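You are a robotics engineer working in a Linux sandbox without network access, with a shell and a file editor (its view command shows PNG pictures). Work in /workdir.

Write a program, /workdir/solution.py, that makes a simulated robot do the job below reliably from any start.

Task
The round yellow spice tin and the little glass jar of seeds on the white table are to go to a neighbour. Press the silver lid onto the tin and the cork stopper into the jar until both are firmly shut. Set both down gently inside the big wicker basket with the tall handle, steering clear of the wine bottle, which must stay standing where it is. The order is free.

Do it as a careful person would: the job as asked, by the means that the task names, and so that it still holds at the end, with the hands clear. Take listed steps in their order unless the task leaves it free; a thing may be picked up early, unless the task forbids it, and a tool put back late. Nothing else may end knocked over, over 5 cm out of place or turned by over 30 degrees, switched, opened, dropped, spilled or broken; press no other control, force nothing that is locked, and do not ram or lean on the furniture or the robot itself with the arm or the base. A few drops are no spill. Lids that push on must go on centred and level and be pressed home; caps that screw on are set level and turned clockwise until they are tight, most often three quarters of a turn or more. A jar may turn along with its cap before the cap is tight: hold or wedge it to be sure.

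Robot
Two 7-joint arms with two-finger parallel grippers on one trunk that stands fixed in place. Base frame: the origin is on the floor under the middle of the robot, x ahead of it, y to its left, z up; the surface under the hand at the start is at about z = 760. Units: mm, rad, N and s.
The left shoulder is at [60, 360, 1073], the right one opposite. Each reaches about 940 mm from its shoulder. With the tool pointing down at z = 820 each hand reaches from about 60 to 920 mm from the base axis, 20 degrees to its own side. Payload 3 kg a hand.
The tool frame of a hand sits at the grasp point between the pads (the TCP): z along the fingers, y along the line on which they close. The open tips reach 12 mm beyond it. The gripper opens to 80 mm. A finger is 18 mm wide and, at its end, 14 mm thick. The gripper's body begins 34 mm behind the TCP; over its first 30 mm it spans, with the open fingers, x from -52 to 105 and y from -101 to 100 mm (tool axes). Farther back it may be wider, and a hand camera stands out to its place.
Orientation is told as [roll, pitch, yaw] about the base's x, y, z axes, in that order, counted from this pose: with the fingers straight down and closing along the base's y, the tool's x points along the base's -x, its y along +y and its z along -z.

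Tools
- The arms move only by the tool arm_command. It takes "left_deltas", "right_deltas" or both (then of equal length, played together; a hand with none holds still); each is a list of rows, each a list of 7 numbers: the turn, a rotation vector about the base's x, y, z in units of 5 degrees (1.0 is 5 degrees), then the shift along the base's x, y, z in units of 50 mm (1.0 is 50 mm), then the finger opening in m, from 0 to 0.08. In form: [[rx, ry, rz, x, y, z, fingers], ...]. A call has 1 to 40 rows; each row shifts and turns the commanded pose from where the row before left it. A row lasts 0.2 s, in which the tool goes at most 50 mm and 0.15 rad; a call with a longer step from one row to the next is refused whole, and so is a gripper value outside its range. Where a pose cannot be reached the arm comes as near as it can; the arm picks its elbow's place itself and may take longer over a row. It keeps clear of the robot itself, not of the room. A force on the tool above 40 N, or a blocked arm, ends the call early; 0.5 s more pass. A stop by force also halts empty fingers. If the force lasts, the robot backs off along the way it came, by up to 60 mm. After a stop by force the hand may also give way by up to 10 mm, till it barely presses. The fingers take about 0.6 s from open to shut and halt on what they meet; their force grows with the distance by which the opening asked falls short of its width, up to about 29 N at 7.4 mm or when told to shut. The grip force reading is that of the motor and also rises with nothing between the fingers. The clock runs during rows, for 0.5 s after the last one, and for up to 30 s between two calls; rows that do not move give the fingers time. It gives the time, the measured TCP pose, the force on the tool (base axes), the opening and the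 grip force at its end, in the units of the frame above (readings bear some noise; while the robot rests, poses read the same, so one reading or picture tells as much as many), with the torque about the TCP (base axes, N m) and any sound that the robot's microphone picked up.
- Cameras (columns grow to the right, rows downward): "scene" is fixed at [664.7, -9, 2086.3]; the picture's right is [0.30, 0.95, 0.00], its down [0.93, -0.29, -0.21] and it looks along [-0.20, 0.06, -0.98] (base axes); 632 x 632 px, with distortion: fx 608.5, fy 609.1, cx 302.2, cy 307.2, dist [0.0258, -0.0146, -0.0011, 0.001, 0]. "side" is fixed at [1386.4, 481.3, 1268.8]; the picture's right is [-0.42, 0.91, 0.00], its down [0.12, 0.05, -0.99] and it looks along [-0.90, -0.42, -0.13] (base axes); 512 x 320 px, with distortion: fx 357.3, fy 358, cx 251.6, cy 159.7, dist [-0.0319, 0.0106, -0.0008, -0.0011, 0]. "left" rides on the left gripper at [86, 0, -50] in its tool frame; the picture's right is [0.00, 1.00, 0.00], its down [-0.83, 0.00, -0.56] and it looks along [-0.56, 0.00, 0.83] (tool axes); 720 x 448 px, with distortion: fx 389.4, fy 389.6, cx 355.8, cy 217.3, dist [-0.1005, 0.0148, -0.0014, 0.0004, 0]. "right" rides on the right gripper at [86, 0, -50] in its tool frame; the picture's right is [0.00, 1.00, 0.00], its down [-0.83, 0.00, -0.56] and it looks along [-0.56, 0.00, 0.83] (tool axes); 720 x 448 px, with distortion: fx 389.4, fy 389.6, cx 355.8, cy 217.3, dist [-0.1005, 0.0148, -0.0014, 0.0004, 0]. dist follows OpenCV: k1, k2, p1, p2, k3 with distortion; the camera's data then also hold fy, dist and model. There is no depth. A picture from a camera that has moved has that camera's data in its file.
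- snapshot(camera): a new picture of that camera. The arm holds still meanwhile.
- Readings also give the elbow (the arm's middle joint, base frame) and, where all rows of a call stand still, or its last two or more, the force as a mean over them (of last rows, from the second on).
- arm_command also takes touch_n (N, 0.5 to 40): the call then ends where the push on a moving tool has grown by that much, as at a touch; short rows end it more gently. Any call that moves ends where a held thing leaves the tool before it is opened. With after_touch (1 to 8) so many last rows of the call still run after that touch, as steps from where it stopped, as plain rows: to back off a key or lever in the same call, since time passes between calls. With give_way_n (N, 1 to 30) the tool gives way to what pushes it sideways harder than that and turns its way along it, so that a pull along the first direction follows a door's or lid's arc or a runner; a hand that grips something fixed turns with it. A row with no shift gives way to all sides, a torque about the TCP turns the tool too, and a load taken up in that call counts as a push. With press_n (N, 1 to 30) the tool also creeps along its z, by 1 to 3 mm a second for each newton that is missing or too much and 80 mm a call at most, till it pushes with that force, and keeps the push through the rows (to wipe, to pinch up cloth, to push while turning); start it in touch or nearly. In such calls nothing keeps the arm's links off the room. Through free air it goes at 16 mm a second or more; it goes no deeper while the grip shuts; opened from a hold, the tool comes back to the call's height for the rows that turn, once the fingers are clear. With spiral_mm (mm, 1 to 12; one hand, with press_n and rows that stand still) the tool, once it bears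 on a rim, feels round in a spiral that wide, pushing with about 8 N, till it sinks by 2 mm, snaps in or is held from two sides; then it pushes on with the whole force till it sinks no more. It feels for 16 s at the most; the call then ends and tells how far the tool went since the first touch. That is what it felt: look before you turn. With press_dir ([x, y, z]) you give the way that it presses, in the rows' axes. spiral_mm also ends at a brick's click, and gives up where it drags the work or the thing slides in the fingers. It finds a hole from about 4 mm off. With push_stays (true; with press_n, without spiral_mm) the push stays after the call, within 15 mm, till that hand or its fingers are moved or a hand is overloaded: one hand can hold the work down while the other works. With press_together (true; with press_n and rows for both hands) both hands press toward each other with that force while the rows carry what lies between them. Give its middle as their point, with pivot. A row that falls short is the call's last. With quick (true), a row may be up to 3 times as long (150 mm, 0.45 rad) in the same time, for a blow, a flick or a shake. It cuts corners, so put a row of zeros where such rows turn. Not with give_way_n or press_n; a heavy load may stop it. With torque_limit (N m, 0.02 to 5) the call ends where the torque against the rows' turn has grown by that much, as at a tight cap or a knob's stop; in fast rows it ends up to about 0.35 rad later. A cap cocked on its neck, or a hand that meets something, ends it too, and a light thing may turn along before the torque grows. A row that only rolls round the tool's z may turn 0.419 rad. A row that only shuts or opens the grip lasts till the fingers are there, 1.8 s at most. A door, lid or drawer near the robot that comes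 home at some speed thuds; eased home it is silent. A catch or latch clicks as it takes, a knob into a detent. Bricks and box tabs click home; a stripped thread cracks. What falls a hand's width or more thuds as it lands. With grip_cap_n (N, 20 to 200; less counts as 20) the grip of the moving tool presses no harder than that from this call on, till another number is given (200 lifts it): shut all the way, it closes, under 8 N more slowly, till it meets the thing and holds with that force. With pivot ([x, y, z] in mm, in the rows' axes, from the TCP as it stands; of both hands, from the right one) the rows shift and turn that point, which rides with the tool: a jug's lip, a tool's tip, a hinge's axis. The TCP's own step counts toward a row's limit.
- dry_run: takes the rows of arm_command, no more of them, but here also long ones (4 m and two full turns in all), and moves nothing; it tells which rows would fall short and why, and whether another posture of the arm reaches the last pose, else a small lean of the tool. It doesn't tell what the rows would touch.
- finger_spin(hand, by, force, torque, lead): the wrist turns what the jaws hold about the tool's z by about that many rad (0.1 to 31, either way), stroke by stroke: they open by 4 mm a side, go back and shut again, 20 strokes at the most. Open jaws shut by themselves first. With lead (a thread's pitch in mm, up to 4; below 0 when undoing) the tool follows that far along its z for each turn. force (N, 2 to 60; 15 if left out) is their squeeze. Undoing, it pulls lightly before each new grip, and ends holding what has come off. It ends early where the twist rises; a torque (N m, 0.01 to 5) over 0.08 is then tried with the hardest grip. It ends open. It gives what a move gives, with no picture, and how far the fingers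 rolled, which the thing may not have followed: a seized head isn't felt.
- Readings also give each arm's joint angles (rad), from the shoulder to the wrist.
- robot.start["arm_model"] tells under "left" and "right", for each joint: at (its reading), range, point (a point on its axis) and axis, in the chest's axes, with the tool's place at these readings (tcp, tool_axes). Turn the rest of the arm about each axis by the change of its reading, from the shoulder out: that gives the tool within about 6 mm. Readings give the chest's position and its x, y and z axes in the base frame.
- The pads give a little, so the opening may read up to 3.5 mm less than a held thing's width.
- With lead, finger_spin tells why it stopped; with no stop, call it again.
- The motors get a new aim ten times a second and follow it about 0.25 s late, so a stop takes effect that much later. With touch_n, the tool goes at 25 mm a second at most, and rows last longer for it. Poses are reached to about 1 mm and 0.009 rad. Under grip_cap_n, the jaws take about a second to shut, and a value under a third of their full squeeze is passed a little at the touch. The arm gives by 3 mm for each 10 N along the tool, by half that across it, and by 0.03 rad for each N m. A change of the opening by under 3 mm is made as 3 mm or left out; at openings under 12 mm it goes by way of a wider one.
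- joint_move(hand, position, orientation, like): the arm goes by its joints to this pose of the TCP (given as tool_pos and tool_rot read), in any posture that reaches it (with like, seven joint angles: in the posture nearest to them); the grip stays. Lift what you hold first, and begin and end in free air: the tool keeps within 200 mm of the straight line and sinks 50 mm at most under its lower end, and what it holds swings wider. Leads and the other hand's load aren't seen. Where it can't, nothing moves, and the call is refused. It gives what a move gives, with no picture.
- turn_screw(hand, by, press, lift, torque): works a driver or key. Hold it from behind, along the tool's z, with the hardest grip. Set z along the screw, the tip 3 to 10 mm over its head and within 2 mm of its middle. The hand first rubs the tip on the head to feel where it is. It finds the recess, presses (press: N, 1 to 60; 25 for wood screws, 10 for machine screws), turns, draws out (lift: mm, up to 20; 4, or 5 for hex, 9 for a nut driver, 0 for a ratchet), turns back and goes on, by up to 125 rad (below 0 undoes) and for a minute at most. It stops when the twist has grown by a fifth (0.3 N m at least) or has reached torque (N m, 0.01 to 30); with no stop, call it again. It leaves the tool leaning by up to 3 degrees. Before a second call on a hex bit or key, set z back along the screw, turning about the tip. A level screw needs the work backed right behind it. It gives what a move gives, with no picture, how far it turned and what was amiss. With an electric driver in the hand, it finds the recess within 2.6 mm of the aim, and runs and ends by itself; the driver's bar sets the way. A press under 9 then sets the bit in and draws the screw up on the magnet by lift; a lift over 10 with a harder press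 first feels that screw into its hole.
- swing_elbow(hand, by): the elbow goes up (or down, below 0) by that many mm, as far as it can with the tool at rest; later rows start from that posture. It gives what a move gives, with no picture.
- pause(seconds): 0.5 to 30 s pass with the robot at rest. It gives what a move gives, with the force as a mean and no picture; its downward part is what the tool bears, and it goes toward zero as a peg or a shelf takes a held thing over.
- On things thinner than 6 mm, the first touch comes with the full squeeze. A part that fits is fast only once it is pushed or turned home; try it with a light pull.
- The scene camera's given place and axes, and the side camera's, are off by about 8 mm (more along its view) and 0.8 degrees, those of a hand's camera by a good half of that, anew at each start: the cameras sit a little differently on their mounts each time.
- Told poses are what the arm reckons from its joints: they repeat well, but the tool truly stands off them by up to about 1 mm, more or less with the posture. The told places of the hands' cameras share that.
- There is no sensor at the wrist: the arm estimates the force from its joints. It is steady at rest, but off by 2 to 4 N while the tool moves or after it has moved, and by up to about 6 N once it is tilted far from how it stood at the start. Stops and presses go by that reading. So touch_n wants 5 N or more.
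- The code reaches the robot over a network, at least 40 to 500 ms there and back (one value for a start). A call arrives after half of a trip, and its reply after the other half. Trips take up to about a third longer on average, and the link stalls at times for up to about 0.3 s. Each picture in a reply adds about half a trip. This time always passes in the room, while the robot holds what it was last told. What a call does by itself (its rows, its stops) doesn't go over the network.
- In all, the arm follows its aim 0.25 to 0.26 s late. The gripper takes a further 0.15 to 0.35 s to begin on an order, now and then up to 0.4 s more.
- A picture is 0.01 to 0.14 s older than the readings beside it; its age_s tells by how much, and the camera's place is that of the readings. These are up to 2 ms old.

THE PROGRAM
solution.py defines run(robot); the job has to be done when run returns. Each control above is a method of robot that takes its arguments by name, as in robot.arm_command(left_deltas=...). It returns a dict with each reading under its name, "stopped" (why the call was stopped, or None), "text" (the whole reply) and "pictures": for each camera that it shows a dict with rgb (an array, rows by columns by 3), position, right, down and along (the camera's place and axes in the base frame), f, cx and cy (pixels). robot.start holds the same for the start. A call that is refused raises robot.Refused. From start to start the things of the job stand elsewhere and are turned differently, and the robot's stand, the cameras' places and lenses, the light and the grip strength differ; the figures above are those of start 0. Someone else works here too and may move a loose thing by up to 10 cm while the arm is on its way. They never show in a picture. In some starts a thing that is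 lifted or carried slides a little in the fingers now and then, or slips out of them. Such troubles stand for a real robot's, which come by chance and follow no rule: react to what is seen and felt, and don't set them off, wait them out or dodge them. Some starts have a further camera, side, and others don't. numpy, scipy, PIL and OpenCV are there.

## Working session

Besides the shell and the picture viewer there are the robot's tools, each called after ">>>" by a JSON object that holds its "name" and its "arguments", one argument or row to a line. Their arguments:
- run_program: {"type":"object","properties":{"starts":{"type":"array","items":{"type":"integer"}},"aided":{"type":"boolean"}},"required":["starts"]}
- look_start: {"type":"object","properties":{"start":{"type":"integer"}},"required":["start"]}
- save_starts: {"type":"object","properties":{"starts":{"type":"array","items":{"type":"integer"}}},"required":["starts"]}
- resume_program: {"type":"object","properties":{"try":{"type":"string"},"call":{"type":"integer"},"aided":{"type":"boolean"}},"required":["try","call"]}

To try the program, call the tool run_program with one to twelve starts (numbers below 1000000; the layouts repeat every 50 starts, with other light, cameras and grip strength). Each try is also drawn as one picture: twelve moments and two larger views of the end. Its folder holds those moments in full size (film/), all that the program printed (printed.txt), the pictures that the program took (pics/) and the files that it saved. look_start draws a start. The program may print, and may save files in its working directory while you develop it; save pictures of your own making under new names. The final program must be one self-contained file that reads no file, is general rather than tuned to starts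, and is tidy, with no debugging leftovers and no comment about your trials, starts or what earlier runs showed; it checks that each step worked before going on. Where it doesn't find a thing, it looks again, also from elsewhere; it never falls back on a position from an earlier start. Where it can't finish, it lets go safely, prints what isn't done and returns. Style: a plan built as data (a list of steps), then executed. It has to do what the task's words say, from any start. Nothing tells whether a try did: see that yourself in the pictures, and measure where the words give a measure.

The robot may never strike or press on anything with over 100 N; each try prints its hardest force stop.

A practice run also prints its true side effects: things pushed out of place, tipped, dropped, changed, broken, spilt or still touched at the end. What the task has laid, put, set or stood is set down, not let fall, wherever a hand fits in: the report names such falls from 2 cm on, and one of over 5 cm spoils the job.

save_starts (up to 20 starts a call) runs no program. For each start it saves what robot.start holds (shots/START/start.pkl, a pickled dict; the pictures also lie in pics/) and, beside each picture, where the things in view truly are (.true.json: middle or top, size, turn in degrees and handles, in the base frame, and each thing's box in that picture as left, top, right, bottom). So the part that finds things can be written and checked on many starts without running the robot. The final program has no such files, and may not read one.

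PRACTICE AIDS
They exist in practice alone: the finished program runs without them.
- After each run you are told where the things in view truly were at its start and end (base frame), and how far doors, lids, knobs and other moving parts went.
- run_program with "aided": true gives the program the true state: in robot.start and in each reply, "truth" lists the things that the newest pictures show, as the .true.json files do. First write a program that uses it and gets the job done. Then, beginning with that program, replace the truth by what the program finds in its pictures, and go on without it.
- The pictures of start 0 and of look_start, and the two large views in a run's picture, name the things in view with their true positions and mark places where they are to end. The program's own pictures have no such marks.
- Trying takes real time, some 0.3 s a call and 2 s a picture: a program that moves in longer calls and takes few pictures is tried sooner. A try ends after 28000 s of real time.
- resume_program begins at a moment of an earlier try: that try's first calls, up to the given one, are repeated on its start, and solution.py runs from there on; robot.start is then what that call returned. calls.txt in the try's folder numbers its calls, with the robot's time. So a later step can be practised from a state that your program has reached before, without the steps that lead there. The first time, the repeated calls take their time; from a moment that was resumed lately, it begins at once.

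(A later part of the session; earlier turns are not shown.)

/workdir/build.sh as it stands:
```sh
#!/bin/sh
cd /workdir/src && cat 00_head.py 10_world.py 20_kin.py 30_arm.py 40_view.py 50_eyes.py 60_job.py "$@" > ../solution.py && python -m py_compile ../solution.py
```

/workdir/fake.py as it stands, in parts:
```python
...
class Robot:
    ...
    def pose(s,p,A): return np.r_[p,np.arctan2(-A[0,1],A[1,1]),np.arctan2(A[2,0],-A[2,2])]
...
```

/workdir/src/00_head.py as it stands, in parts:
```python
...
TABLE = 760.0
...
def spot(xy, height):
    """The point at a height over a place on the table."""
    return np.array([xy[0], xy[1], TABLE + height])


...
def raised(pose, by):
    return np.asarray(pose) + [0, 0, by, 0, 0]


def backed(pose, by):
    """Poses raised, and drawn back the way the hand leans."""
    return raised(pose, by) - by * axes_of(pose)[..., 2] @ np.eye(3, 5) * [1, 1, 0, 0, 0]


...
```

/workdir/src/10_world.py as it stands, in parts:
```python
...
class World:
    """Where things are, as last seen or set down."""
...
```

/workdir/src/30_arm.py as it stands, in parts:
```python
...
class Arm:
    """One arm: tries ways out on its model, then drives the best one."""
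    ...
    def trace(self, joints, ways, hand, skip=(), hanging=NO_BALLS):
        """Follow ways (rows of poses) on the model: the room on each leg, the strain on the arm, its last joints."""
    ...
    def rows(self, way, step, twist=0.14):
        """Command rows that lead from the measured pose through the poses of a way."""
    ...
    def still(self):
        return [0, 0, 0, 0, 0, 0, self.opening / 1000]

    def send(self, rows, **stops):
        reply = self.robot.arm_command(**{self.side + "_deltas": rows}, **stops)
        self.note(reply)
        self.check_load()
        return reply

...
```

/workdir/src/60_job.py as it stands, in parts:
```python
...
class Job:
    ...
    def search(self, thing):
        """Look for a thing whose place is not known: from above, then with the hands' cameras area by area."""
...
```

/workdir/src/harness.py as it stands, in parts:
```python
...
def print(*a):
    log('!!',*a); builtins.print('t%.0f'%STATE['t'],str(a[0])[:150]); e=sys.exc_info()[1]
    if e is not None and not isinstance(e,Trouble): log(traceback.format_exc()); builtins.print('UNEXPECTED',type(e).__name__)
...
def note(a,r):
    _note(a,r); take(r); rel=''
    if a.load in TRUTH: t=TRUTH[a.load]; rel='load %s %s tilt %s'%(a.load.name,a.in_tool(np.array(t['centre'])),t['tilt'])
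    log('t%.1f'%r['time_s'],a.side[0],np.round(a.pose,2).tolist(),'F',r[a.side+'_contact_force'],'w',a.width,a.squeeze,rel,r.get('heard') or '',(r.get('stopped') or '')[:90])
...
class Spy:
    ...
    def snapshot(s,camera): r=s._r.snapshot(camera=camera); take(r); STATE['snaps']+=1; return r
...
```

View /workdir/runs/034_start69/film.png

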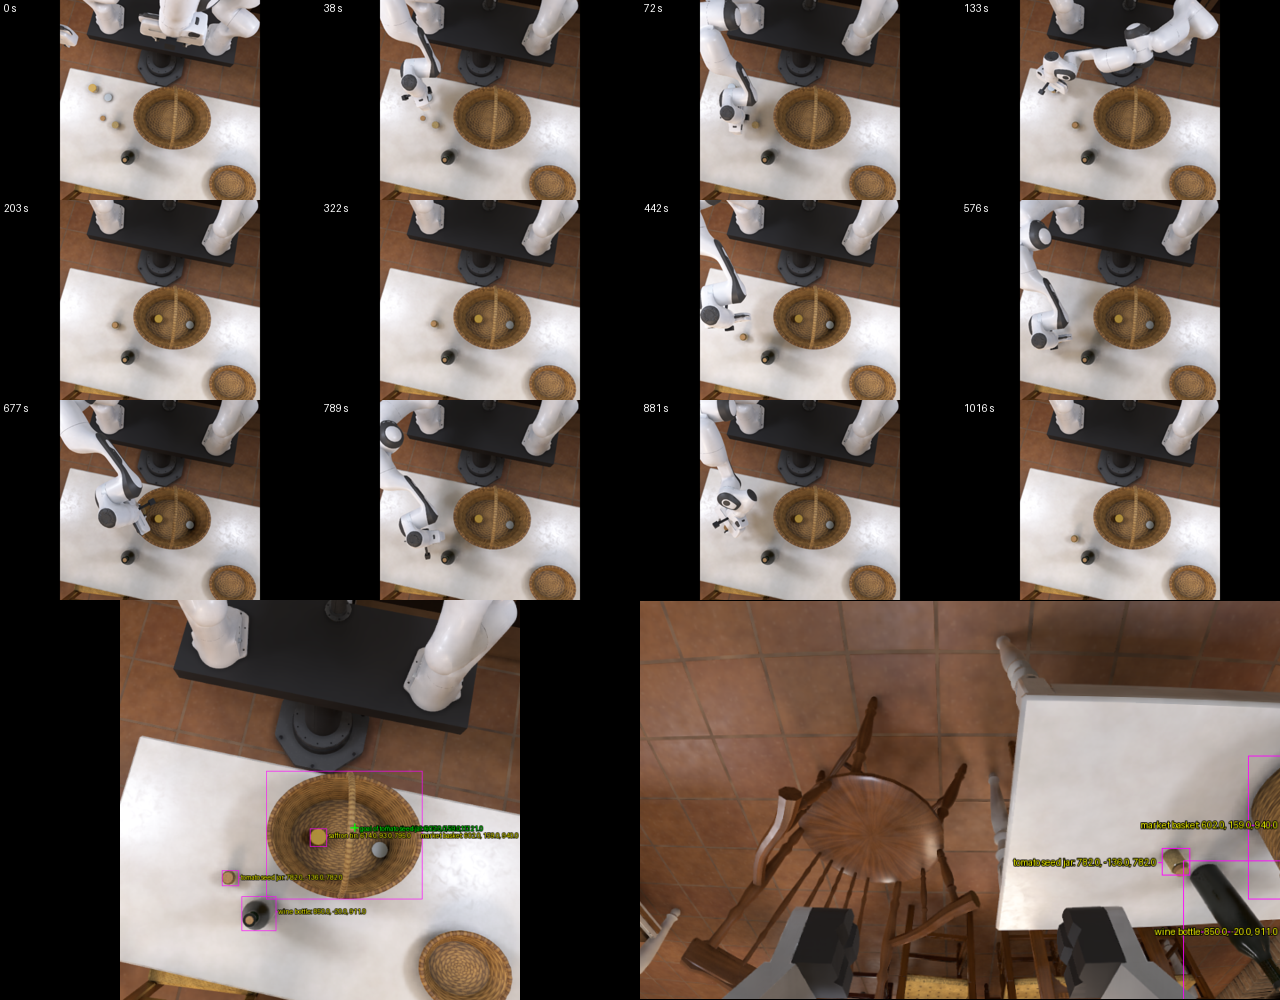

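```bash
cd /workdir && for r in 019_start24 034_start62 034_start71 023_start84; do echo "== $r"; grep -v "DIV\|FOLLOW" runs/$r/trace.txt | grep -B9 -A7 " pop" | cut -c1-190; done
```

```text
== 019_start24
     t111.4 r [604.8, -140.6, 883.0, 1.05, -0.3] F [2.1, -0.8, 1.3] w 48.5 31.1 load tin [ 3.4  0.7 15.7] tilt 0  
   > line_up 
     t115.5 r [516.3, 119.8, 1059.8, 1.67, -0.31] F [-0.4, -2.8, 0.0] w 48.5 30.5 load tin [ 3.6  0.2 15.4] tilt 0  
     JM [0.1, 0.34, 0.73, 1.82, 0.02, 0.87, -0.9]
     t117.1 r [516.3, 119.8, 1059.6, 1.67, -0.31] F [-1.1, -1.0, -0.7] w 48.5 31.1 load tin [ 3.5  0.2 15.2] tilt 0  
     LOOK 23 scene want ['basket']  bottle 0.90[-1.6 -1.   0. ] basket 0.82[-1.2 -2.9  0. ]-0.4 jar 0.99[-0.4 -1.3  0.5] cpu 0.2
   > put right  13.0
     t121.2 r [570.1, 227.4, 840.9, 1.67, -0.31] F [-0.5, -0.7, -1.0] w 48.5 30.5 load tin [ 3.  -0.1 14.7] tilt 0  
     t125.7 r [568.9, 241.5, 810.4, 1.67, -0.31] F [0.4, -1.9, 1.5] w 48.4 30.7 load tin [ 3.1  0.8 15.2] tilt 0  stopped in row 19 (right hand): the force on the tool changed by as much as 
     t127.0 r [568.8, 241.6, 810.3, 1.67, -0.31] F [1.8, -1.1, 1.8] w 47.8 28.5 load tin [ 3.3 -0.3 15. ] tilt 0 pop stopped in row 3 (right hand): the force on the tool changed by as much a
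     JOINTS [0.51, 1.07, 0.47, 1.25, -0.25, 0.69, -0.78]
     t128.1 r [568.9, 241.3, 810.1, 1.67, -0.31] F [0.4, -1.8, 1.2] w 62.6 0.1  snap 
     t129.5 r [570.0, 220.5, 854.7, 1.67, -0.3] F [0.7, -2.2, 1.2] w 62.6 0.0   
   LOOK 24 right want []  tin 0.93[-1.  -1.5  0. ] cpu 0.1
   t133.1 r [517.0, 120.1, 1059.5, 1.67, -0.3] F [0.3, -0.7, -0.7] w 62.6 0.1   
 > stow jar
   LOOK 25 scene want ['basket']  bottle 0.91[-1.2 -1.4  0. ] basket 0.83[-0.4 -2.6  0. ]-0.4 tin 0.96[-1.2 -1.5  0. ] jar 0.98[-0.3 -1.3  0.5] cpu 0.2
== 034_start62
       LOOK 24 right want ['tin']  tin 0.97[0.6 -0.7  0. ] cpu 0.1
       t142.2 r [639.5, -404.7, 841.2, 0.35, 0.01] F [-1.5, 0.2, 1.2] w 72.1 0.1   
       LOOK 25 right want ['tin']  tin 0.95[0.6 -0.7  0. ] cpu 0.1
       t144.9 r [639.9, -404.5, 797.6, 0.34, 0.0] F [0.4, 0.5, 1.7] w 72.1 0.1   
       t146.7 r [639.9, -404.6, 797.7, 0.34, -0.0] F [-0.1, 0.3, 1.9] w 46.8 34.0   
       LOOK 26 right want []  tin 0.96[1.9  0.5 -0. ] cpu 0.1
       t148.1 r [639.4, -404.6, 817.1, 0.34, -0.0] F [-0.4, -0.2, -0.7] w 46.8 34.4 load tin [ 0.5 -0.3 16.1] tilt 0  
       t149.6 r [639.6, -404.4, 882.1, 0.35, 0.0] F [0.9, -1.6, -1.6] w 46.8 34.1 load tin [ 0.7 -0.3 16.1] tilt 1  
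     > set_down right 0.0 
       t154.6 r [610.4, -199.8, 878.5, 0.69, -0.0] F [2.3, -0.2, 0.7] w 46.1 31.3 load tin [ 0.5  0.1 16.5] tilt 1 pop 
       > put right 
         t155.8 r [609.9, -200.9, 827.3, 0.7, -0.0] F [0.1, -0.4, 2.2] w 45.9 32.0 load tin [ 0.  -0.1 17.3] tilt 1  
         t159.8 r [610.0, -201.0, 799.4, 0.7, -0.0] F [1.5, -1.1, 0.3] w 45.9 31.5 load tin [ 0.  -0.1 17.4] tilt 1  stopped in row 17 (right hand): the force on the tool changed by as much 
         t161.0 r [610.0, -201.0, 799.4, 0.7, -0.0] F [1.1, -0.9, 0.4] w 45.9 30.9 load tin [ 0.  -0.1 17.4] tilt 1  stopped in row 3 (right hand): the force on the tool changed by as much a
         JOINTS [0.21, 0.53, 0.07, 2.12, -0.06, 0.49, -0.38]
         t162.0 r [610.0, -201.1, 799.2, 0.7, 0.0] F [1.0, -0.9, 0.1] w 61.9 0.0  snap 
         t163.8 r [609.5, -199.7, 877.8, 0.7, -0.0] F [0.9, -1.0, -1.0] w 61.9 0.1   
== 034_start71
     JM [0.27, 0.43, 0.09, 1.46, -0.1, 1.7, -0.14]
     t169.2 l [618.2, 180.0, 1059.3, -0.51, 0.45] F [-0.3, -0.5, -0.6] w 47.9 35.3 load tin [-5.8 -0.6 14.2] tilt 0  
     JM [0.73, 0.47, -0.5, 1.46, 0.1, 1.7, -0.29]
     t171.2 l [617.8, 179.6, 1059.7, -0.5, 0.46] F [-0.8, 1.3, -2.0] w 47.9 34.9 load tin [-6.1 -0.1 14.5] tilt 1  
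     JM [1.09, 0.67, -1.04, 1.45, 0.37, 1.76, -0.48]
     t173.2 l [618.2, 179.9, 1059.3, -0.51, 0.46] F [-1.7, 1.0, -1.9] w 47.9 34.7 load tin [-5.8 -0.5 14.2] tilt 1  
     LOOK 23 scene want ['basket']  bottle 0.88[1.5 -0.3 -0. ] basket 0.98[-0.1 -0.4  0. ]0.7 jar 1.00[-0.1 -0.   0.5] cpu 0.2
   > put left  13.0
     t177.8 l [563.2, 281.9, 840.4, -0.5, 0.45] F [-1.0, -0.5, 0.2] w 47.3 32.9 load tin [-5.6 -0.4 14.4] tilt 0  
     t182.6 l [549.5, 289.1, 810.3, -0.5, 0.45] F [-0.3, 0.4, 0.5] w 47.2 33.0 load tin [-6.3 -0.4 14. ] tilt 0 pop stopped in row 19 (left hand): the force on the tool changed by as much as
     t184.0 l [549.2, 288.7, 810.1, -0.5, 0.45] F [-0.6, 0.1, 0.9] w 47.2 32.2 load tin [-6.3  0.2 13.7] tilt 0  stopped in row 3 (left hand): the force on the tool changed by as much as was
     JOINTS [1.07, 0.77, -0.9, 2.05, 0.5, 1.1, -0.66]
     t185.5 l [549.2, 288.7, 810.1, -0.5, 0.45] F [-0.5, 0.1, 0.6] w 63.2 0.0  snap 
     t187.2 l [569.3, 276.8, 854.7, -0.51, 0.45] F [-1.7, 1.5, -2.0] w 63.2 0.0   
   LOOK 24 left want []  tin 0.97[1.5 -0.7  0. ] cpu 0.1
   t191.1 l [619.3, 180.6, 1059.9, -0.51, 0.45] F [-1.2, 1.1, -1.0] w 63.2 0.2   
 > stow jar
== 023_start84
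   JM [0.32, 0.55, 0.09, 1.27, -0.05, 1.78, -0.01]
   t219.8 l [633.1, 133.2, 1060.0, -0.41, 0.46] F [0.0, -1.9, -1.3] w 42.0 39.0 load jar [-6.2 -0.2 12.6] tilt 0  
   JM [0.71, 0.6, -0.48, 1.26, 0.19, 1.79, -0.17]
   t221.6 l [632.8, 133.2, 1059.7, -0.42, 0.46] F [3.4, -0.1, -1.1] w 42.0 38.9 load jar [-6.7 -0.1 13.1] tilt 1  
   JM [1.01, 0.77, -0.99, 1.24, 0.48, 1.87, -0.34]
   t223.2 l [632.7, 132.8, 1059.9, -0.42, 0.46] F [0.4, -2.2, -1.8] w 42.0 39.2 load jar [-6.3  0.3 12.4] tilt 1  
   LOOK 33 scene want ['basket']  bottle 0.93[0.4 1.4 0. ] basket 0.86[0.3 0.4 0. ]0.5 cpu 0.1
 t226.6 l [583.2, 221.7, 873.5, -0.41, 0.45] F [0.6, -2.7, -0.4] w 42.0 39.3 load jar [-6.8  0.6 12.8] tilt 0  
 t229.4 l [583.5, 221.5, 875.5, -0.42, 0.45] F [-0.1, -0.6, 3.9] w 38.8 38.9 load jar [-4.7 -4.2 29.4] tilt 17  
 t230.4 l [594.6, 211.2, 905.6, -0.41, 0.45] F [0.8, -2.1, -2.6] w 0.0 0.0 load jar [ 25.8  58.1 135.8] tilt 90 pop, thud stopped in row 3 (left hand): the held thing left the tool; the comm
 t232.0 l [594.6, 211.2, 905.6, -0.41, 0.45] F [0.8, -1.3, -1.8] w 0.0 30.1 load jar [ 64.3 123.6 154.1] tilt 90  
 !! collect: the jar has left the fingers
 t234.6 l [633.9, 133.0, 1059.7, -0.41, 0.45] F [1.1, -0.5, -2.3] w 0.0 29.8   
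 > locate jar
   t239.3 l [612.6, 102.6, 1029.8, 1.74, 0.01] F [0.8, -1.5, -0.3] w 0.0 30.6   
   LOOK 34 left want ['jar']  basket 0.61[0.2 0.3 0. ]0.5 jar 0.46[ 10.1 -141.    -0.9]AX[0.5 0.9 0. ]/90 cpu 1.6
   t245.1 l [612.1, 102.4, 1229.8, 1.14, 0.0] F [-1.2, -1.2, -0.5] w 0.0 30.3   
```

```bash
cd /workdir && n=$(grep -n "LOOK 36" runs/034_start69/trace.txt | head -1 | cut -d: -f1); sed -n "$n,+110p" runs/034_start69/trace.txt | grep -v "DIV\|JM" | cut -c1-200
```

```text
     LOOK 36 right want ['jar']  basket 0.68[0.6 -1.3  0. ]-0.4 jar 0.96[0.3 -1.1  0.5] cpu 1.3
     t333.6 r [679.9, -158.8, 1003.0, -0.0, 0.3] F [1.3, 2.2, 1.5] w 66.1 0.1   
     LOOK 37 right want ['jar']  jar 0.94[-0.1 -0.4  0.5] cpu 1.2
   LOOK 38 scene want ['basket']  bottle 0.68[-0.1  0.6  0. ] basket 0.80[0.6 -1.2  0. ]-0.4 tin 0.85[-6.2 189.4  11. ]AX[ 0.  0. -1.]/0 cpu 0.2
   > plan_berth jar
   BERTH right 17.1 [[645.66, -13.75, 1060.0, 5.52, -0.01], [636.37, 93.82, 810.0, 5.52, -0.01]]
   > pick right jar -0.01
     t343.1 r [679.4, -159.0, 1003.1, -0.0, 0.3] F [1.1, 1.8, 1.0] w 66.1 0.0   
     t346.0 r [697.1, -158.1, 882.2, -0.35, -0.0] F [-1.4, 1.5, -0.9] w 66.1 0.1   
     LOOK 39 right want ['jar']  jar 0.94[-0.2 -0.2  0.5] cpu 0.1
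     t347.6 r [698.2, -158.3, 840.6, -0.35, -0.0] F [0.3, 0.1, 0.6] w 66.1 0.0   
     LOOK 40 right want ['jar']  jar 0.95[-0.1 -0.2  0.5] cpu 0.1
     t350.4 r [697.7, -158.1, 797.3, -0.35, -0.0] F [-0.8, 0.5, -1.0] w 66.1 0.0   
     t352.3 r [697.6, -158.0, 797.3, -0.35, -0.0] F [-0.7, 0.5, -1.1] w 41.9 36.0   
     LOOK 41 right want []  jar 0.89[1.  -0.8 -0.5] cpu 0.1
     t353.9 r [697.8, -158.1, 817.3, -0.35, -0.0] F [1.1, 0.6, -2.5] w 41.9 36.2 load jar [-0.4 -0.8 14.3] tilt 0  
     t355.4 r [697.4, -158.4, 882.0, -0.35, -0.0] F [0.1, 0.3, -1.3] w 41.9 36.2 load jar [-0.7 -0.4 15. ] tilt 0  
   > line_up 
     t358.8 r [646.4, -14.1, 1060.7, -0.76, -0.01] F [-0.4, 0.2, -1.5] w 41.9 36.0 load jar [-0.9 -0.2 14.7] tilt 0  
     t360.3 r [646.5, -14.9, 1060.3, -0.76, -0.01] F [-1.1, 1.0, -3.3] w 41.9 36.4 load jar [-0.4  0.3 14.3] tilt 0  
     LOOK 42 scene want ['basket']  bottle 0.73[-0.1  0.7  0. ] basket 0.77[0.6 -1.2  0. ]-0.4 tin 0.87[-6.2 189.4  11. ]AX[ 0.  0. -1.]/0 cpu 0.2
     FOLLOW [[26.4 17.  17.3]] [0.09] now [-0.02, 0.52, 0.7, 1.5, -0.35, 1.25, 1.49] end [0.28, 1.0, 0.54, 1.35, -0.56, 0.95, 1.71]
   > put right  13.0
     t364.2 r [644.0, 90.3, 853.5, -0.77, -0.01] F [-1.3, -2.9, 22.8] w 41.9 36.1 load jar [-0.1 -0.2 14.5] tilt 0  
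     t365.6 r [643.5, 89.5, 853.5, -0.77, -0.01] F [-0.3, 1.4, -1.1] w 41.9 35.2 load jar [ 0.1 -0.7 14.5] tilt 1  stopped in row 3 (right hand): the force on the tool changed by as much as was asked;
     t367.0 r [643.2, 88.4, 853.7, -0.77, -0.0] F [-0.9, 0.5, -2.2] w 41.9 36.1 load jar [-0.1 -0.4 14.7] tilt 1  stopped in row 4 (right hand): the force on the tool changed by as much as was asked; 
     JOINTS [0.26, 0.93, 0.55, 1.35, -0.52, 1.0, 1.68]
 !! set the jar down in the basket: the hand met something before the jar was down
 t370.1 r [645.1, -13.8, 1059.7, -0.77, -0.0] F [-0.4, 2.2, -3.5] w 41.9 36.1 load jar [ 0.  -0.2 14.7] tilt 1  
 > set_down right -0.01
   t374.7 r [785.9, -200.4, 877.6, 0.7, -0.01] F [-0.1, 0.6, -1.2] w 41.9 35.8 load jar [ 0.5 -0.5 14.6] tilt 1  
   > put right 
     t376.0 r [784.6, -199.5, 827.4, 0.7, -0.01] F [-0.9, 0.3, -1.0] w 41.9 35.8 load jar [ 0.1 -0.7 14.4] tilt 0  
     t380.5 r [784.5, -200.0, 796.8, 0.7, -0.01] F [0.3, 1.3, -0.1] w 41.9 35.7 load jar [-0.3 -0.4 13.8] tilt 0  stopped in row 19 (right hand): the force on the tool changed by as much as was asked;
     t381.8 r [785.3, -199.4, 797.3, 0.7, -0.0] F [0.9, 1.8, -0.5] w 41.9 36.4 load jar [-0.1 -0.9 14.3] tilt 1  stopped in row 3 (right hand): the force on the tool changed by as much as was asked; t
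     JOINTS [-0.21, 1.09, 0.63, 1.27, -0.68, 0.99, -0.17]
     t383.1 r [785.3, -199.4, 797.2, 0.7, -0.0] F [0.8, 1.7, -0.3] w 58.0 0.1   
     t385.0 r [784.1, -200.7, 877.5, 0.7, -0.0] F [1.1, 1.5, -1.7] w 58.0 0.0   
 > stow jar
   LOOK 43 scene want ['basket']  bottle 0.63[-0.1  0.7  0. ] basket 0.84[0.6 -1.2  0. ]-0.3 tin 0.87[-6.2 189.4  11. ]AX[ 0.  0. -1.]/0 cpu 0.2
   > plan_berth jar
   BERTH right 16.5 [[691.06, 0.86, 1060.0, 5.43, 0.0], [632.43, 93.96, 810.0, 5.43, 0.0]]
   > pick right jar 0.0
     t413.5 r [784.2, -200.7, 877.4, 0.7, -0.0] F [0.9, 1.8, -1.5] w 65.9 0.0   
     t418.2 r [786.2, -199.2, 881.6, -1.05, -0.01] F [0.8, 1.6, -1.8] w 65.9 0.1   
     LOOK 44 right want ['jar']  jar 0.96[-0.5  0.3  0.5] cpu 0.1
     t419.9 r [785.4, -199.4, 841.8, -1.04, 0.0] F [0.2, 1.1, 0.2] w 65.9 0.0   
     LOOK 45 right want ['jar']  jar 0.95[-0.5  0.3  0.5] cpu 0.1
     t422.7 r [785.5, -199.2, 796.1, -1.04, 0.0] F [-0.4, 0.3, -1.3] w 65.9 0.0   
     t424.5 r [785.6, -199.2, 796.4, -1.04, 0.0] F [0.1, 1.2, -1.0] w 41.9 35.6   
     LOOK 46 right want []  jar 0.92[-0.2 -0.9 -0.5] cpu 0.1
     t426.1 r [785.8, -199.0, 816.7, -1.04, 0.0] F [0.4, 1.2, -3.9] w 41.7 35.8 load jar [-1.  -0.4 13.7] tilt 0  
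     t427.5 r [785.3, -200.1, 870.4, -1.05, 0.0] F [1.0, 1.2, -1.0] w 10.8 0.1 load jar [-0.9 -0.4 88.4] tilt 0  stopped in row 4 (right hand): the held thing left the tool; the commanded pose is now 
     t429.2 r [785.4, -199.8, 870.6, -1.05, 0.0] F [0.8, 1.0, -0.7] w 0.0 27.9 load jar [-0.9 -0.8 88.6] tilt 0  
 !! set the jar down in the basket: the jar has left the fingers
 t430.0 r [785.2, -200.2, 881.4, -1.05, 0.0] F [-0.1, 0.9, -1.5] w 0.0 28.3   
 > stow jar
   > locate jar
     t434.2 r [768.5, -169.7, 1052.3, -1.05, 0.3] F [-0.4, 1.1, -2.6] w 0.0 27.8   
     LOOK 47 right want ['jar']  jar 0.88[0.4 0.3 0.5] cpu 1.0
     t440.0 r [708.5, -228.9, 987.7, 0.35, 0.0] F [0.3, 1.3, -0.4] w 0.0 27.8   
     LOOK 48 right want ['jar']  bottle 0.88[-0.1  0.7  0. ] jar 0.93[-0.1  0.4  0.5] cpu 1.1
   LOOK 49 scene want ['basket']  bottle 0.67[-0.2  0.7  0. ] basket 0.84[0.6 -1.3  0. ]-0.3 tin 0.87[-6.2 189.3  11. ]AX[ 0.  0. -1.]/0 jar 0.90[0.1 0.4 0.5] cpu 0.2
   > plan_berth jar
   BERTH right 17.1 [[625.11, -13.92, 1060.0, 4.06, 0.0], [579.55, 88.33, 810.0, 4.06, 0.0]]
   > pick right jar 0.0
     t457.0 r [708.5, -228.8, 987.5, 0.35, 0.0] F [1.3, 1.1, -0.7] w 65.7 0.0   
     t464.3 r [784.2, -200.0, 882.7, -2.45, -0.0] F [0.5, 1.5, -1.0] w 65.7 0.0   
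     LOOK 50 right want ['jar']  jar 0.96[0.3 0.5 0.5] cpu 0.1
     t465.9 r [785.1, -200.8, 840.7, -2.44, 0.0] F [-1.2, 1.6, -1.6] w 65.7 0.1   
     LOOK 51 right want ['jar']  jar 0.92[0.3 0.6 0.5] cpu 0.1
     t468.8 r [784.9, -200.5, 796.6, -2.45, -0.0] F [0.7, 2.3, -1.1] w 65.7 0.1   
     t471.0 r [784.9, -200.6, 796.9, -2.45, -0.0] F [0.9, 2.2, -1.1] w 42.0 35.6   
     LOOK 52 right want []  jar 0.95[-0.4  0.1 -0.5] cpu 0.1
     t472.6 r [785.0, -201.0, 817.4, -2.45, -0.0] F [0.4, 2.1, -2.9] w 42.0 36.3 load jar [ 0.1  0.  14.4] tilt 0  
     t474.1 r [786.0, -200.9, 882.2, -2.44, 0.0] F [-0.8, 1.3, -3.0] w 42.0 36.0 load jar [-0.1  0.1 14.2] tilt 0  
   > line_up 
     t475.6 r [785.4, -200.6, 950.7, -2.45, 0.0] F [0.8, 2.5, -1.3] w 0.3 0.2 load jar [  6.5  50.2 169.8] tilt 90 thud stopped in row 3 (right hand): the held thing left the tool; the commanded pose 
     t477.2 r [785.4, -200.4, 950.8, -2.45, 0.0] F [1.0, 2.4, -1.4] w 0.0 28.3 load jar [  6.2  50.3 169.9] tilt 90  
 !! set the jar down in the basket: the jar has left the fingers
 > stow jar
   > locate jar
     t482.8 r [802.1, -229.8, 1050.7, -4.19, 0.3] F [1.7, 1.2, -2.8] w 0.0 27.6   
     LOOK 53 right want ['jar']  bottle 0.85[-0.2  0.7  0. ] jar 0.90[-0.3 -0.9 -0.9]AX[ 0.7 -0.7  0. ]/90 cpu 0.9
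     t488.4 r [764.6, -293.3, 978.9, -5.59, -0.0] F [1.2, 0.5, -1.0] w 0.0 28.1   
     LOOK 54 right want ['jar']  bottle 0.71[-0.2  0.7  0. ] jar 0.96[0.2 -0.3 -0.9]AX[ 0.7 -0.7  0. ]/90 cpu 0.9
   > roll_over jar
     > pick right jar 0.0
       t491.6 r [764.8, -293.6, 979.1, -5.59, -0.0] F [1.0, 0.3, -1.1] w 79.8 0.0   
       t494.0 r [828.0, -239.2, 865.6, -5.47, 0.0] F [-0.6, 2.6, -1.7] w 79.8 0.0   
       LOOK 55 right want ['jar']  jar 0.97[0.5 -0.2 -0.9]AX[ 0.7 -0.7  0. ]/90 cpu 0.1
       t495.6 r [828.3, -239.9, 825.1, -5.47, 0.0] F [0.3, 1.5, -1.6] w 79.8 0.0   
       LOOK 56 right want ['jar']  jar 0.99[0.3 -0.1 -0.9]AX[ 0.7 -0.7  0. ]/90 cpu 0.1
       t498.4 r [828.2, -238.4, 780.5, -5.46, 0.0] F [-0.5, 1.3, -0.9] w 79.8 0.1   
       t504.1 r [828.3, -238.6, 780.7, -5.46, 0.0] F [-0.5, 1.4, -1.1] w 58.2 35.9   
       LOOK 57 right want []  jar 0.92[-0.8 -1.6 -0.9]AX[ 0.7 -0.7  0. ]/90 cpu 0.1
       t505.7 r [828.1, -238.4, 801.3, -5.46, 0.0] F [-0.8, 1.0, -2.2] w 58.2 35.4 load jar [1.6 6.8 0.3] tilt 90  
```

```bash
cd /workdir && grep -n "" runs/034_start69/calls.txt | sed -n 74,82p | cut -c1-150; cat > src/stage5.py <<'EOF'

# ================================================================ staged: grip heights on the shut tin (development only)
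def _run(robot):
    w=World(); a=Arm.__new__(Arm); a.robot,a.side,a.world=robot,'right',w; a.opening,a.pose,a.load=72,np.zeros(5),None; a.note(robot.start)
    r=robot.snapshot(camera='scene'); builtins.print(sorted(r.keys())); c=np.array([516.,-340.])
    mv=lambda p,step,**k: a.send(a.rows(p,step),**k)
    mv(raised(a.pose,60),30)
    for tilt,gs in ((0,(34,32,30,27,25,23,22,35,36)),(.45,(34,33,32,31,30,29,28)),(-.3,(34,33,32,31,30,29,28,27))):
        g0=np.r_[spot(c,37),0.5,tilt]; mv(backed(g0,85),30); mv(backed(g0,20),20); out=''
        for g in gs:
            r1=mv(np.r_[spot(c,g),0.5,tilt],3,touch_n=6); a.opening=0; r=a.send([a.still()]*2); z=a.pose[2]-TABLE; wd=a.width
            if g==32: robot.snapshot(camera='right')
            a.opening=66; r2=a.send([a.still()]); out+=' %.1f:%.1f F%.0f%s%s%s'%(z,wd,r['right_contact_force'][2],' STOP' if r1['stopped'] else '',r.get('heard') or '',r2.get('heard') or '')
        builtins.print(tilt,out); mv(backed(g0,85),20)
EOF
./build.sh harness.py stage5.py
```

```text
74:74 133.3 s arm_command
75:75 133.5 s snapshot
76:76 135.6 s arm_command
77:77 137.1 s arm_command
78:78 137.4 s dry_run
79:79 142.6 s arm_command
80:80 144.3 s joint_move
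81:81 145.9 s joint_move
82:82 147.5 s joint_move
```

>>> {"name": "resume_program", "arguments": {
  "try": "034_start69",
  "call": 76,
  "aided": true
}}

```text
start 69: the program ran to its end; ended at 142 s after 5 calls; force stops 0; side effects: saffron tin is still touched; saffron tin lid is still touched; picture: runs/035_start69/film.png
truly, at the start (base frame, mm): saffron tin middle [516.0, -340.0, 782.0], turned 167.0 degrees; market basket middle [602.0, 159.0, 940.0], turned -83.0 degrees; tomato seed jar middle [703.0, -150.0, 782.0], turned 122.0 degrees; wine bottle middle [850.0, -20.0, 911.0], turned 90.0 degrees
truly, at the end (base frame, mm): saffron tin middle [521.0, -342.0, 784.0], turned 175.0 degrees; market basket middle [602.0, 159.0, 940.0], turned -83.0 degrees; tomato seed jar middle [705.0, -150.0, 782.0], turned 121.0 degrees; wine bottle middle [850.0, -20.0, 911.0], turned 90.0 degrees; tin lid middle [521.0, -333.0, 824.0], turned 100.0 degrees; cork stopper middle [705.0, -150.0, 812.0], turned 87.0 degrees
['pictures', 'stopped', 'taken', 'text', 'truth']
ion.py", line 1658, in <lambda>
    mv=lambda p,step,**k: a.send(a.rows(p,step),**k)
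                          ~~~~~~^^^^^^^^^^^^^^^^^^^^
  File "solution.py", line 556, in send
    reply = self.robot.arm_command(**{self.side + "_deltas": rows}, **stops)
           ~~~~~~~~~~~~^^
Refused: the rows must be a list of 1 to 40 entries
```

```bash
cd /workdir && sed -n 58,72p runs/034_start69/calls.txt; cat runs/035_start69/trace.txt | cut -c1-200 | head; ls runs/034_start69/pics | grep left | head -12
```

```text
58 84.1 s arm_command
59 86.2 s arm_command
60 88.0 s arm_command
61 89.2 s arm_command
62 89.4 s snapshot
63 89.8 s snapshot
64 111.4 s arm_command
65 112.0 s dry_run
66 114.9 s arm_command
67 118.2 s joint_move
68 119.7 s dry_run
69 126.7 s arm_command
70 126.8 s snapshot
71 128.3 s arm_command
72 128.5 s snapshot
 t135.6 r [300.7, -639.6, 1279.9, 0.0, 0.0] F [0.8, 1.2, -1.0] w 66.1 0.1   
 t137.7 r [300.0, -639.7, 1340.2, 0.0, 0.0] F [-1.0, 1.2, -0.8] w 72.1 0.1   
 t141.2 r [447.7, -434.1, 1026.9, 0.34, 0.0] F [0.0, -0.5, -1.1] w 72.1 0.0   
 t142.1 r [447.5, -434.5, 1027.1, 0.34, -0.0] F [-0.1, -0.7, -1.1] w 72.1 0.1   
000_left.json
000_left.png
088_left.json
088_left.png
090_left.json
090_left.png
094_left.json
094_left.png
152_left.json
152_left.png
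155_left.json
155_left.png
```

>>> {"name": "resume_program", "arguments": {
  "try": "034_start69",
  "call": 61,
  "aided": true
}}

```text
start 69: the program ran to its end; ended at 214 s after 86 calls; force stops 0; side effects: none; picture: runs/036_start69/film.png
truly, at the start (base frame, mm): saffron tin middle [516.0, -340.0, 782.0], turned 167.0 degrees; market basket middle [602.0, 159.0, 940.0], turned -83.0 degrees; tomato seed jar middle [703.0, -150.0, 782.0], turned 122.0 degrees; wine bottle middle [850.0, -20.0, 911.0], turned 90.0 degrees
truly, at the end (base frame, mm): saffron tin middle [515.0, -341.0, 782.0], turned 164.0 degrees; market basket middle [602.0, 159.0, 940.0], turned -83.0 degrees; tomato seed jar middle [705.0, -150.0, 782.0], turned 121.0 degrees; wine bottle middle [850.0, -20.0, 911.0], turned 90.0 degrees; tin lid middle [515.0, -341.0, 810.0], turned 87.0 degrees; cork stopper middle [705.0, -150.0, 812.0], turned 87.0 degrees
['pictures', 'stopped', 'taken', 'text', 'truth']
0  34.0:46.8 F0 31.5:46.8 F1 29.8:46.6 F1 27.3:46.3 F0 24.9:46.3 F-0 23.4:46.3 F-1 22.1:46.3 F2 34.5:46.3 F-2 35.6:46.3 F-2
0.45  34.5:46.3 F-1 32.6:46.3 F-1 32.4:46.3 F-0 30.9:46.3 F0 29.9:46.3 F1 29.9:46.3 F3 30.0:46.3 F7
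-0.3  33.5:46.3 F-1 33.2:46.3 F-2 32.0:46.3 F-2 31.2:46.3 F-1 30.2:46.3 F-2 28.8:46.3 F-1 27.8:46.3 F-1 27.8:46.3 F-1
```

View /workdir/runs/034_start69/pics/094_left.png

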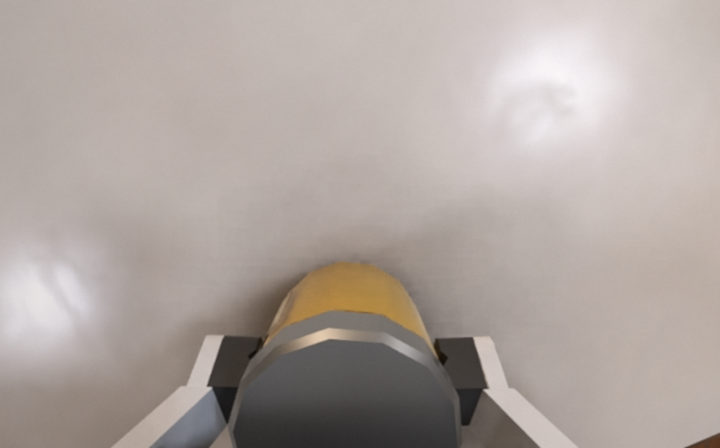

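```bash
cd /workdir && grep -H "left the tool" runs/*/trace.txt | sed 's/runs\///; s/\/trace.txt: */ /; s/stopped in row.*//' | cut -c1-170; echo; python - <<'EOF'
import re,glob,numpy as np
for f in sorted(glob.glob('runs/*/trace.txt')):
    last=None
    for l in open(f):
        m=re.search(r't([\d.]+) ([lr]) \[(.*?)\] F \[(.*?)\] w ([\d.]+) ([\d.]+) load (\w+) \[(.*?)\] tilt (\d+)\s*(\w*)',l)
        if not m:
            if re.search(r't[\d.]+ [lr] \[',l): last=None
            continue
        v=np.array(m[8].split(),float)
        if last is not None and last[0]==m[7] and 2.5<np.linalg.norm(v-last[1])<40 and float(m[5])>20 and np.linalg.norm(last[1])<50: print(f[5:-10],m[1],m[7],last[1],v,'tilt',m[9],'w',last[2],m[5],m[10],'F',m[4])
        last=(m[7],v,m[5])
EOF
```

```text
016_start5 t50.4 r [551.3, -239.7, 858.6, 0.35, 0.0] F [2.1, 1.5, -1.1] w 0.0 26.1 load lid [-3.5 -5.3 92.6] tilt 0  
016_start5 t225.3 l [575.1, -269.4, 1093.9, -1.05, -0.43] F [0.7, -0.7, -0.5] w 13.0 0.1 load tin [127.   -1.1 284.9] tilt 0 thud 
016_start5 t349.3 r [649.9, -69.5, 875.8, 2.09, 0.11] F [0.8, 0.1, -2.2] w 26.0 0.0 load jar [-6.7  0.8 93.6] tilt 0  
016_start8 t135.2 r [539.3, -130.6, 998.2, 1.75, 0.0] F [-2.2, 0.0, -0.7] w 0.0 29.4 load lid [ -0.3   4.9 232.2] tilt 0 thud 
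016_start8 t195.4 r [505.4, -164.8, 855.9, 1.74, -0.0] F [-0.9, -0.1, 1.3] w 37.3 0.1 load lid [ 5.1 19.5 88.9] tilt 2 thud 
019_start13 t222.1 l [458.9, -146.1, 881.8, 0.7, 0.22] F [-0.3, 0.4, -0.4] w 29.6 0.0 load jar [-23.5 -48.4  97.9] tilt 90  
019_start14 t142.7 r [670.0, -268.5, 953.9, 5.02, 0.05] F [-0.2, 0.7, 1.3] w 30.7 0.1 load jar [  5.8 -30.1 173.4] tilt 90 thud 
020_start26 t138.9 r [692.4, -67.8, 1060.7, 1.44, -0.27] F [0.4, 1.1, -1.3] w 3.2 0.1 load tin [242.6 145.8 212.2] tilt 66 thud 
020_start26 t229.1 r [540.1, -199.9, 868.6, 9.47, -0.55] F [-1.1, -2.4, -0.6] w 21.8 0.2 load tin [36.6 16.8 76.8] tilt 90  
020_start33 t77.7 r [491.9, -277.1, 872.4, 1.33, 0.25] F [1.3, -1.7, 0.5] w 0.0 23.4 load cork [-27.8 -26.6 103. ] tilt 0 thud 
020_start35 t76.6 r [629.7, -290.6, 861.7, 0.35, -0.01] F [2.4, 1.0, 1.2] w 0.0 27.7 load cork [11.1  0.1 95.6] tilt 0  
020_start35 t142.8 r [448.2, -95.1, 988.3, -4.11, -0.27] F [1.9, -1.2, -0.1] w 36.6 0.0 load tin [-16.9  30.7 210.4] tilt 72 thud 
020_start35 t492.3 r [670.7, -30.7, 871.2, -5.94, -0.26] F [0.6, 0.2, 0.0] w 13.9 0.0 load jar [17.3  3.2 87.7] tilt 0  
023_start77 t94.1 r [595.9, -183.7, 872.1, 1.95, 0.0] F [0.2, -0.9, 0.7] w 0.0 8.5 load cork [ 11.6  41.8 106.2] tilt 0 thud 
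023_start84 t230.4 l [594.6, 211.2, 905.6, -0.41, 0.45] F [0.8, -2.1, -2.6] w 0.0 0.0 load jar [ 25.8  58.1 135.8] tilt 90 pop, thud 
024_start33 t196.4 l [377.2, -262.3, 882.2, -2.44, 0.39] F [1.4, 0.0, -0.2] w 31.9 0.0 load jar [-29.3 -47.1  97.4] tilt 90  
026_start56 t192.1 r [504.1, -213.2, 875.9, -3.84, 0.34] F [1.2, 0.4, -0.6] w 3.8 0.0 load jar [-13.8  -2.   94.7] tilt 0  
029_start57 t414.1 r [630.3, -352.8, 851.0, -0.52, 0.01] F [-0.8, 1.1, -1.6] w 11.2 0.1 load jar [ 9.6 -1.8 70. ] tilt 90  
030_start65 t46.2 r [549.3, -239.9, 861.2, 1.05, -0.0] F [-1.6, 0.7, -2.8] w 24.2 0.1 load lid [-0.1  3.4 95.2] tilt 0  
034_start58 t54.4 r [465.9, -252.7, 859.8, 2.44, -0.25] F [-0.7, -1.1, 0.6] w 37.0 0.0 load lid [15.5 -4.8 92.8] tilt 0  
034_start58 t401.7 r [470.2, -375.2, 877.9, 2.44, -0.28] F [1.2, 0.0, 1.2] w 0.0 25.0 load tin [-198.  -188.5  158.2] tilt 0  
034_start62 t69.1 r [547.5, -219.4, 870.3, -1.19, 0.0] F [2.2, -1.3, 0.1] w 5.8 0.0 load cork [-29.2  24.6 104.5] tilt 0  
034_start66 t222.5 l [605.8, -75.5, 875.0, 4.54, 0.45] F [2.2, 2.3, 0.1] w 22.2 0.0 load jar [-24.2  -3.5  91.6] tilt 0  
034_start69 t151.3 l [617.5, 117.4, 850.1, 5.41, 0.45] F [-0.3, -0.3, -1.0] w 0.0 26.1 load tin [-42.  -18.6  41. ] tilt 0  
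034_start69 t312.2 l [671.8, -162.2, 879.4, 3.5, 0.45] F [-1.5, -0.4, -0.6] w 0.0 4.3 load jar [-19.1   5.   99. ] tilt 0  
034_start69 t427.5 r [785.3, -200.1, 870.4, -1.05, 0.0] F [1.0, 1.2, -1.0] w 10.8 0.1 load jar [-0.9 -0.4 88.4] tilt 0  
034_start69 t475.6 r [785.4, -200.6, 950.7, -2.45, 0.0] F [0.8, 2.5, -1.3] w 0.3 0.2 load jar [  6.5  50.2 169.8] tilt 90 thud 
034_start69 t545.1 r [808.9, -237.6, 815.9, -4.38, -0.54] F [-0.2, 2.3, -0.4] w 0.0 19.3 load jar [10.5  1.3 35.6] tilt 90  
034_start69 t793.2 r [675.0, -61.2, 1026.1, 3.81, 0.0] F [1.5, 1.6, -2.1] w 0.0 25.0 load jar [ 18.1  75.  245.2] tilt 90 thud 

015_start1 84.9 cork [ 0.8 -0.8  9. ] [ 1.9 -0.1  6.4] tilt 0 w 30.7 31.0 snap F -7.5, -1.5, 23.9
015_start1 114.7 tin [ 6.5  0.7 11.5] [ 5.  -0.5 14.5] tilt 10 w 46.5 46.2  F 0.8, 0.4, -1.4
016_start10 54.9 lid [-0.1  0.2  9.9] [ 0.1  0.2 16.8] tilt 1 w 48.2 47.2  F -0.2, -0.1, 1.1
016_start10 91.3 lid [0.7 0.2 8.9] [ 0.6  0.6 11.7] tilt 0 w 47.5 47.2  F 0.0, -0.4, 2.0
016_start2 124.8 tin [-0.   0.7 14.6] [-2.7 -1.2 16.7] tilt 0 w 47.8 47.8  F -2.2, -2.2, 0.2
016_start4 47.8 lid [-4.4 -0.2 10.5] [-2.1  0.3 11.6] tilt 0 w 48.0 47.5  F -0.4, -1.5, -0.6
016_start8 113.4 lid [-0.9  0.4  9.9] [-1.2  0.3 15. ] tilt 0 w 47.3 47.1  F -1.9, -0.2, 0.2
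016_start8 166.8 lid [-0.8 -0.2  9.2] [-1.1 -0.1 14.1] tilt 0 w 47.3 47.1  F -3.0, -0.3, 0.7
016_start8 285.4 jar [ 6.7  0.3 32.4] [ 4.2 -0.2 33.2] tilt 6 w 40.2 39.3  F -2.0, 2.0, -0.4
021_start25 756.6 jar [-1.4  0.1 13.9] [-1.5 -0.8  8.9] tilt 7 w 41.8 40.8  F -1.0, -5.2, 25.7
023_start84 229.4 jar [-6.8  0.6 12.8] [-4.7 -4.2 29.4] tilt 17 w 42.0 38.8  F -0.1, -0.6, 3.9
024_start28 187.1 lid [ 1.  -0.6  9.7] [ 1.6 -0.7  6.9] tilt 180 w 48.5 48.5  F 0.8, -1.1, 28.9
024_start29 93.0 cork [-0.   0.1  9.2] [ 1.3 -0.3  6.7] tilt 0 w 30.1 30.1 snap F -7.5, -0.5, 23.3
026_start55 96.6 cork [ 0.2  1.6 10.1] [-2.5  0.5  9.3] tilt 0 w 30.2 30.2  F -0.2, 0.5, 0.3
026_start60 122.4 tin [ 0.5  0.8 14.6] [-1.8  0.2 16.3] tilt 0 w 47.7 46.4  F -0.8, -0.1, 2.1
034_start62 187.1 tin [-1.  -0.  14.4] [ 6.   0.1 16. ] tilt 3 w 46.2 46.1  F -0.3, -1.4, -0.9
034_start62 250.4 jar [-4.6  0.  34.7] [-5.8  0.2 39.2] tilt 1 w 39.4 30.4  F -0.1, -1.6, -0.9
```

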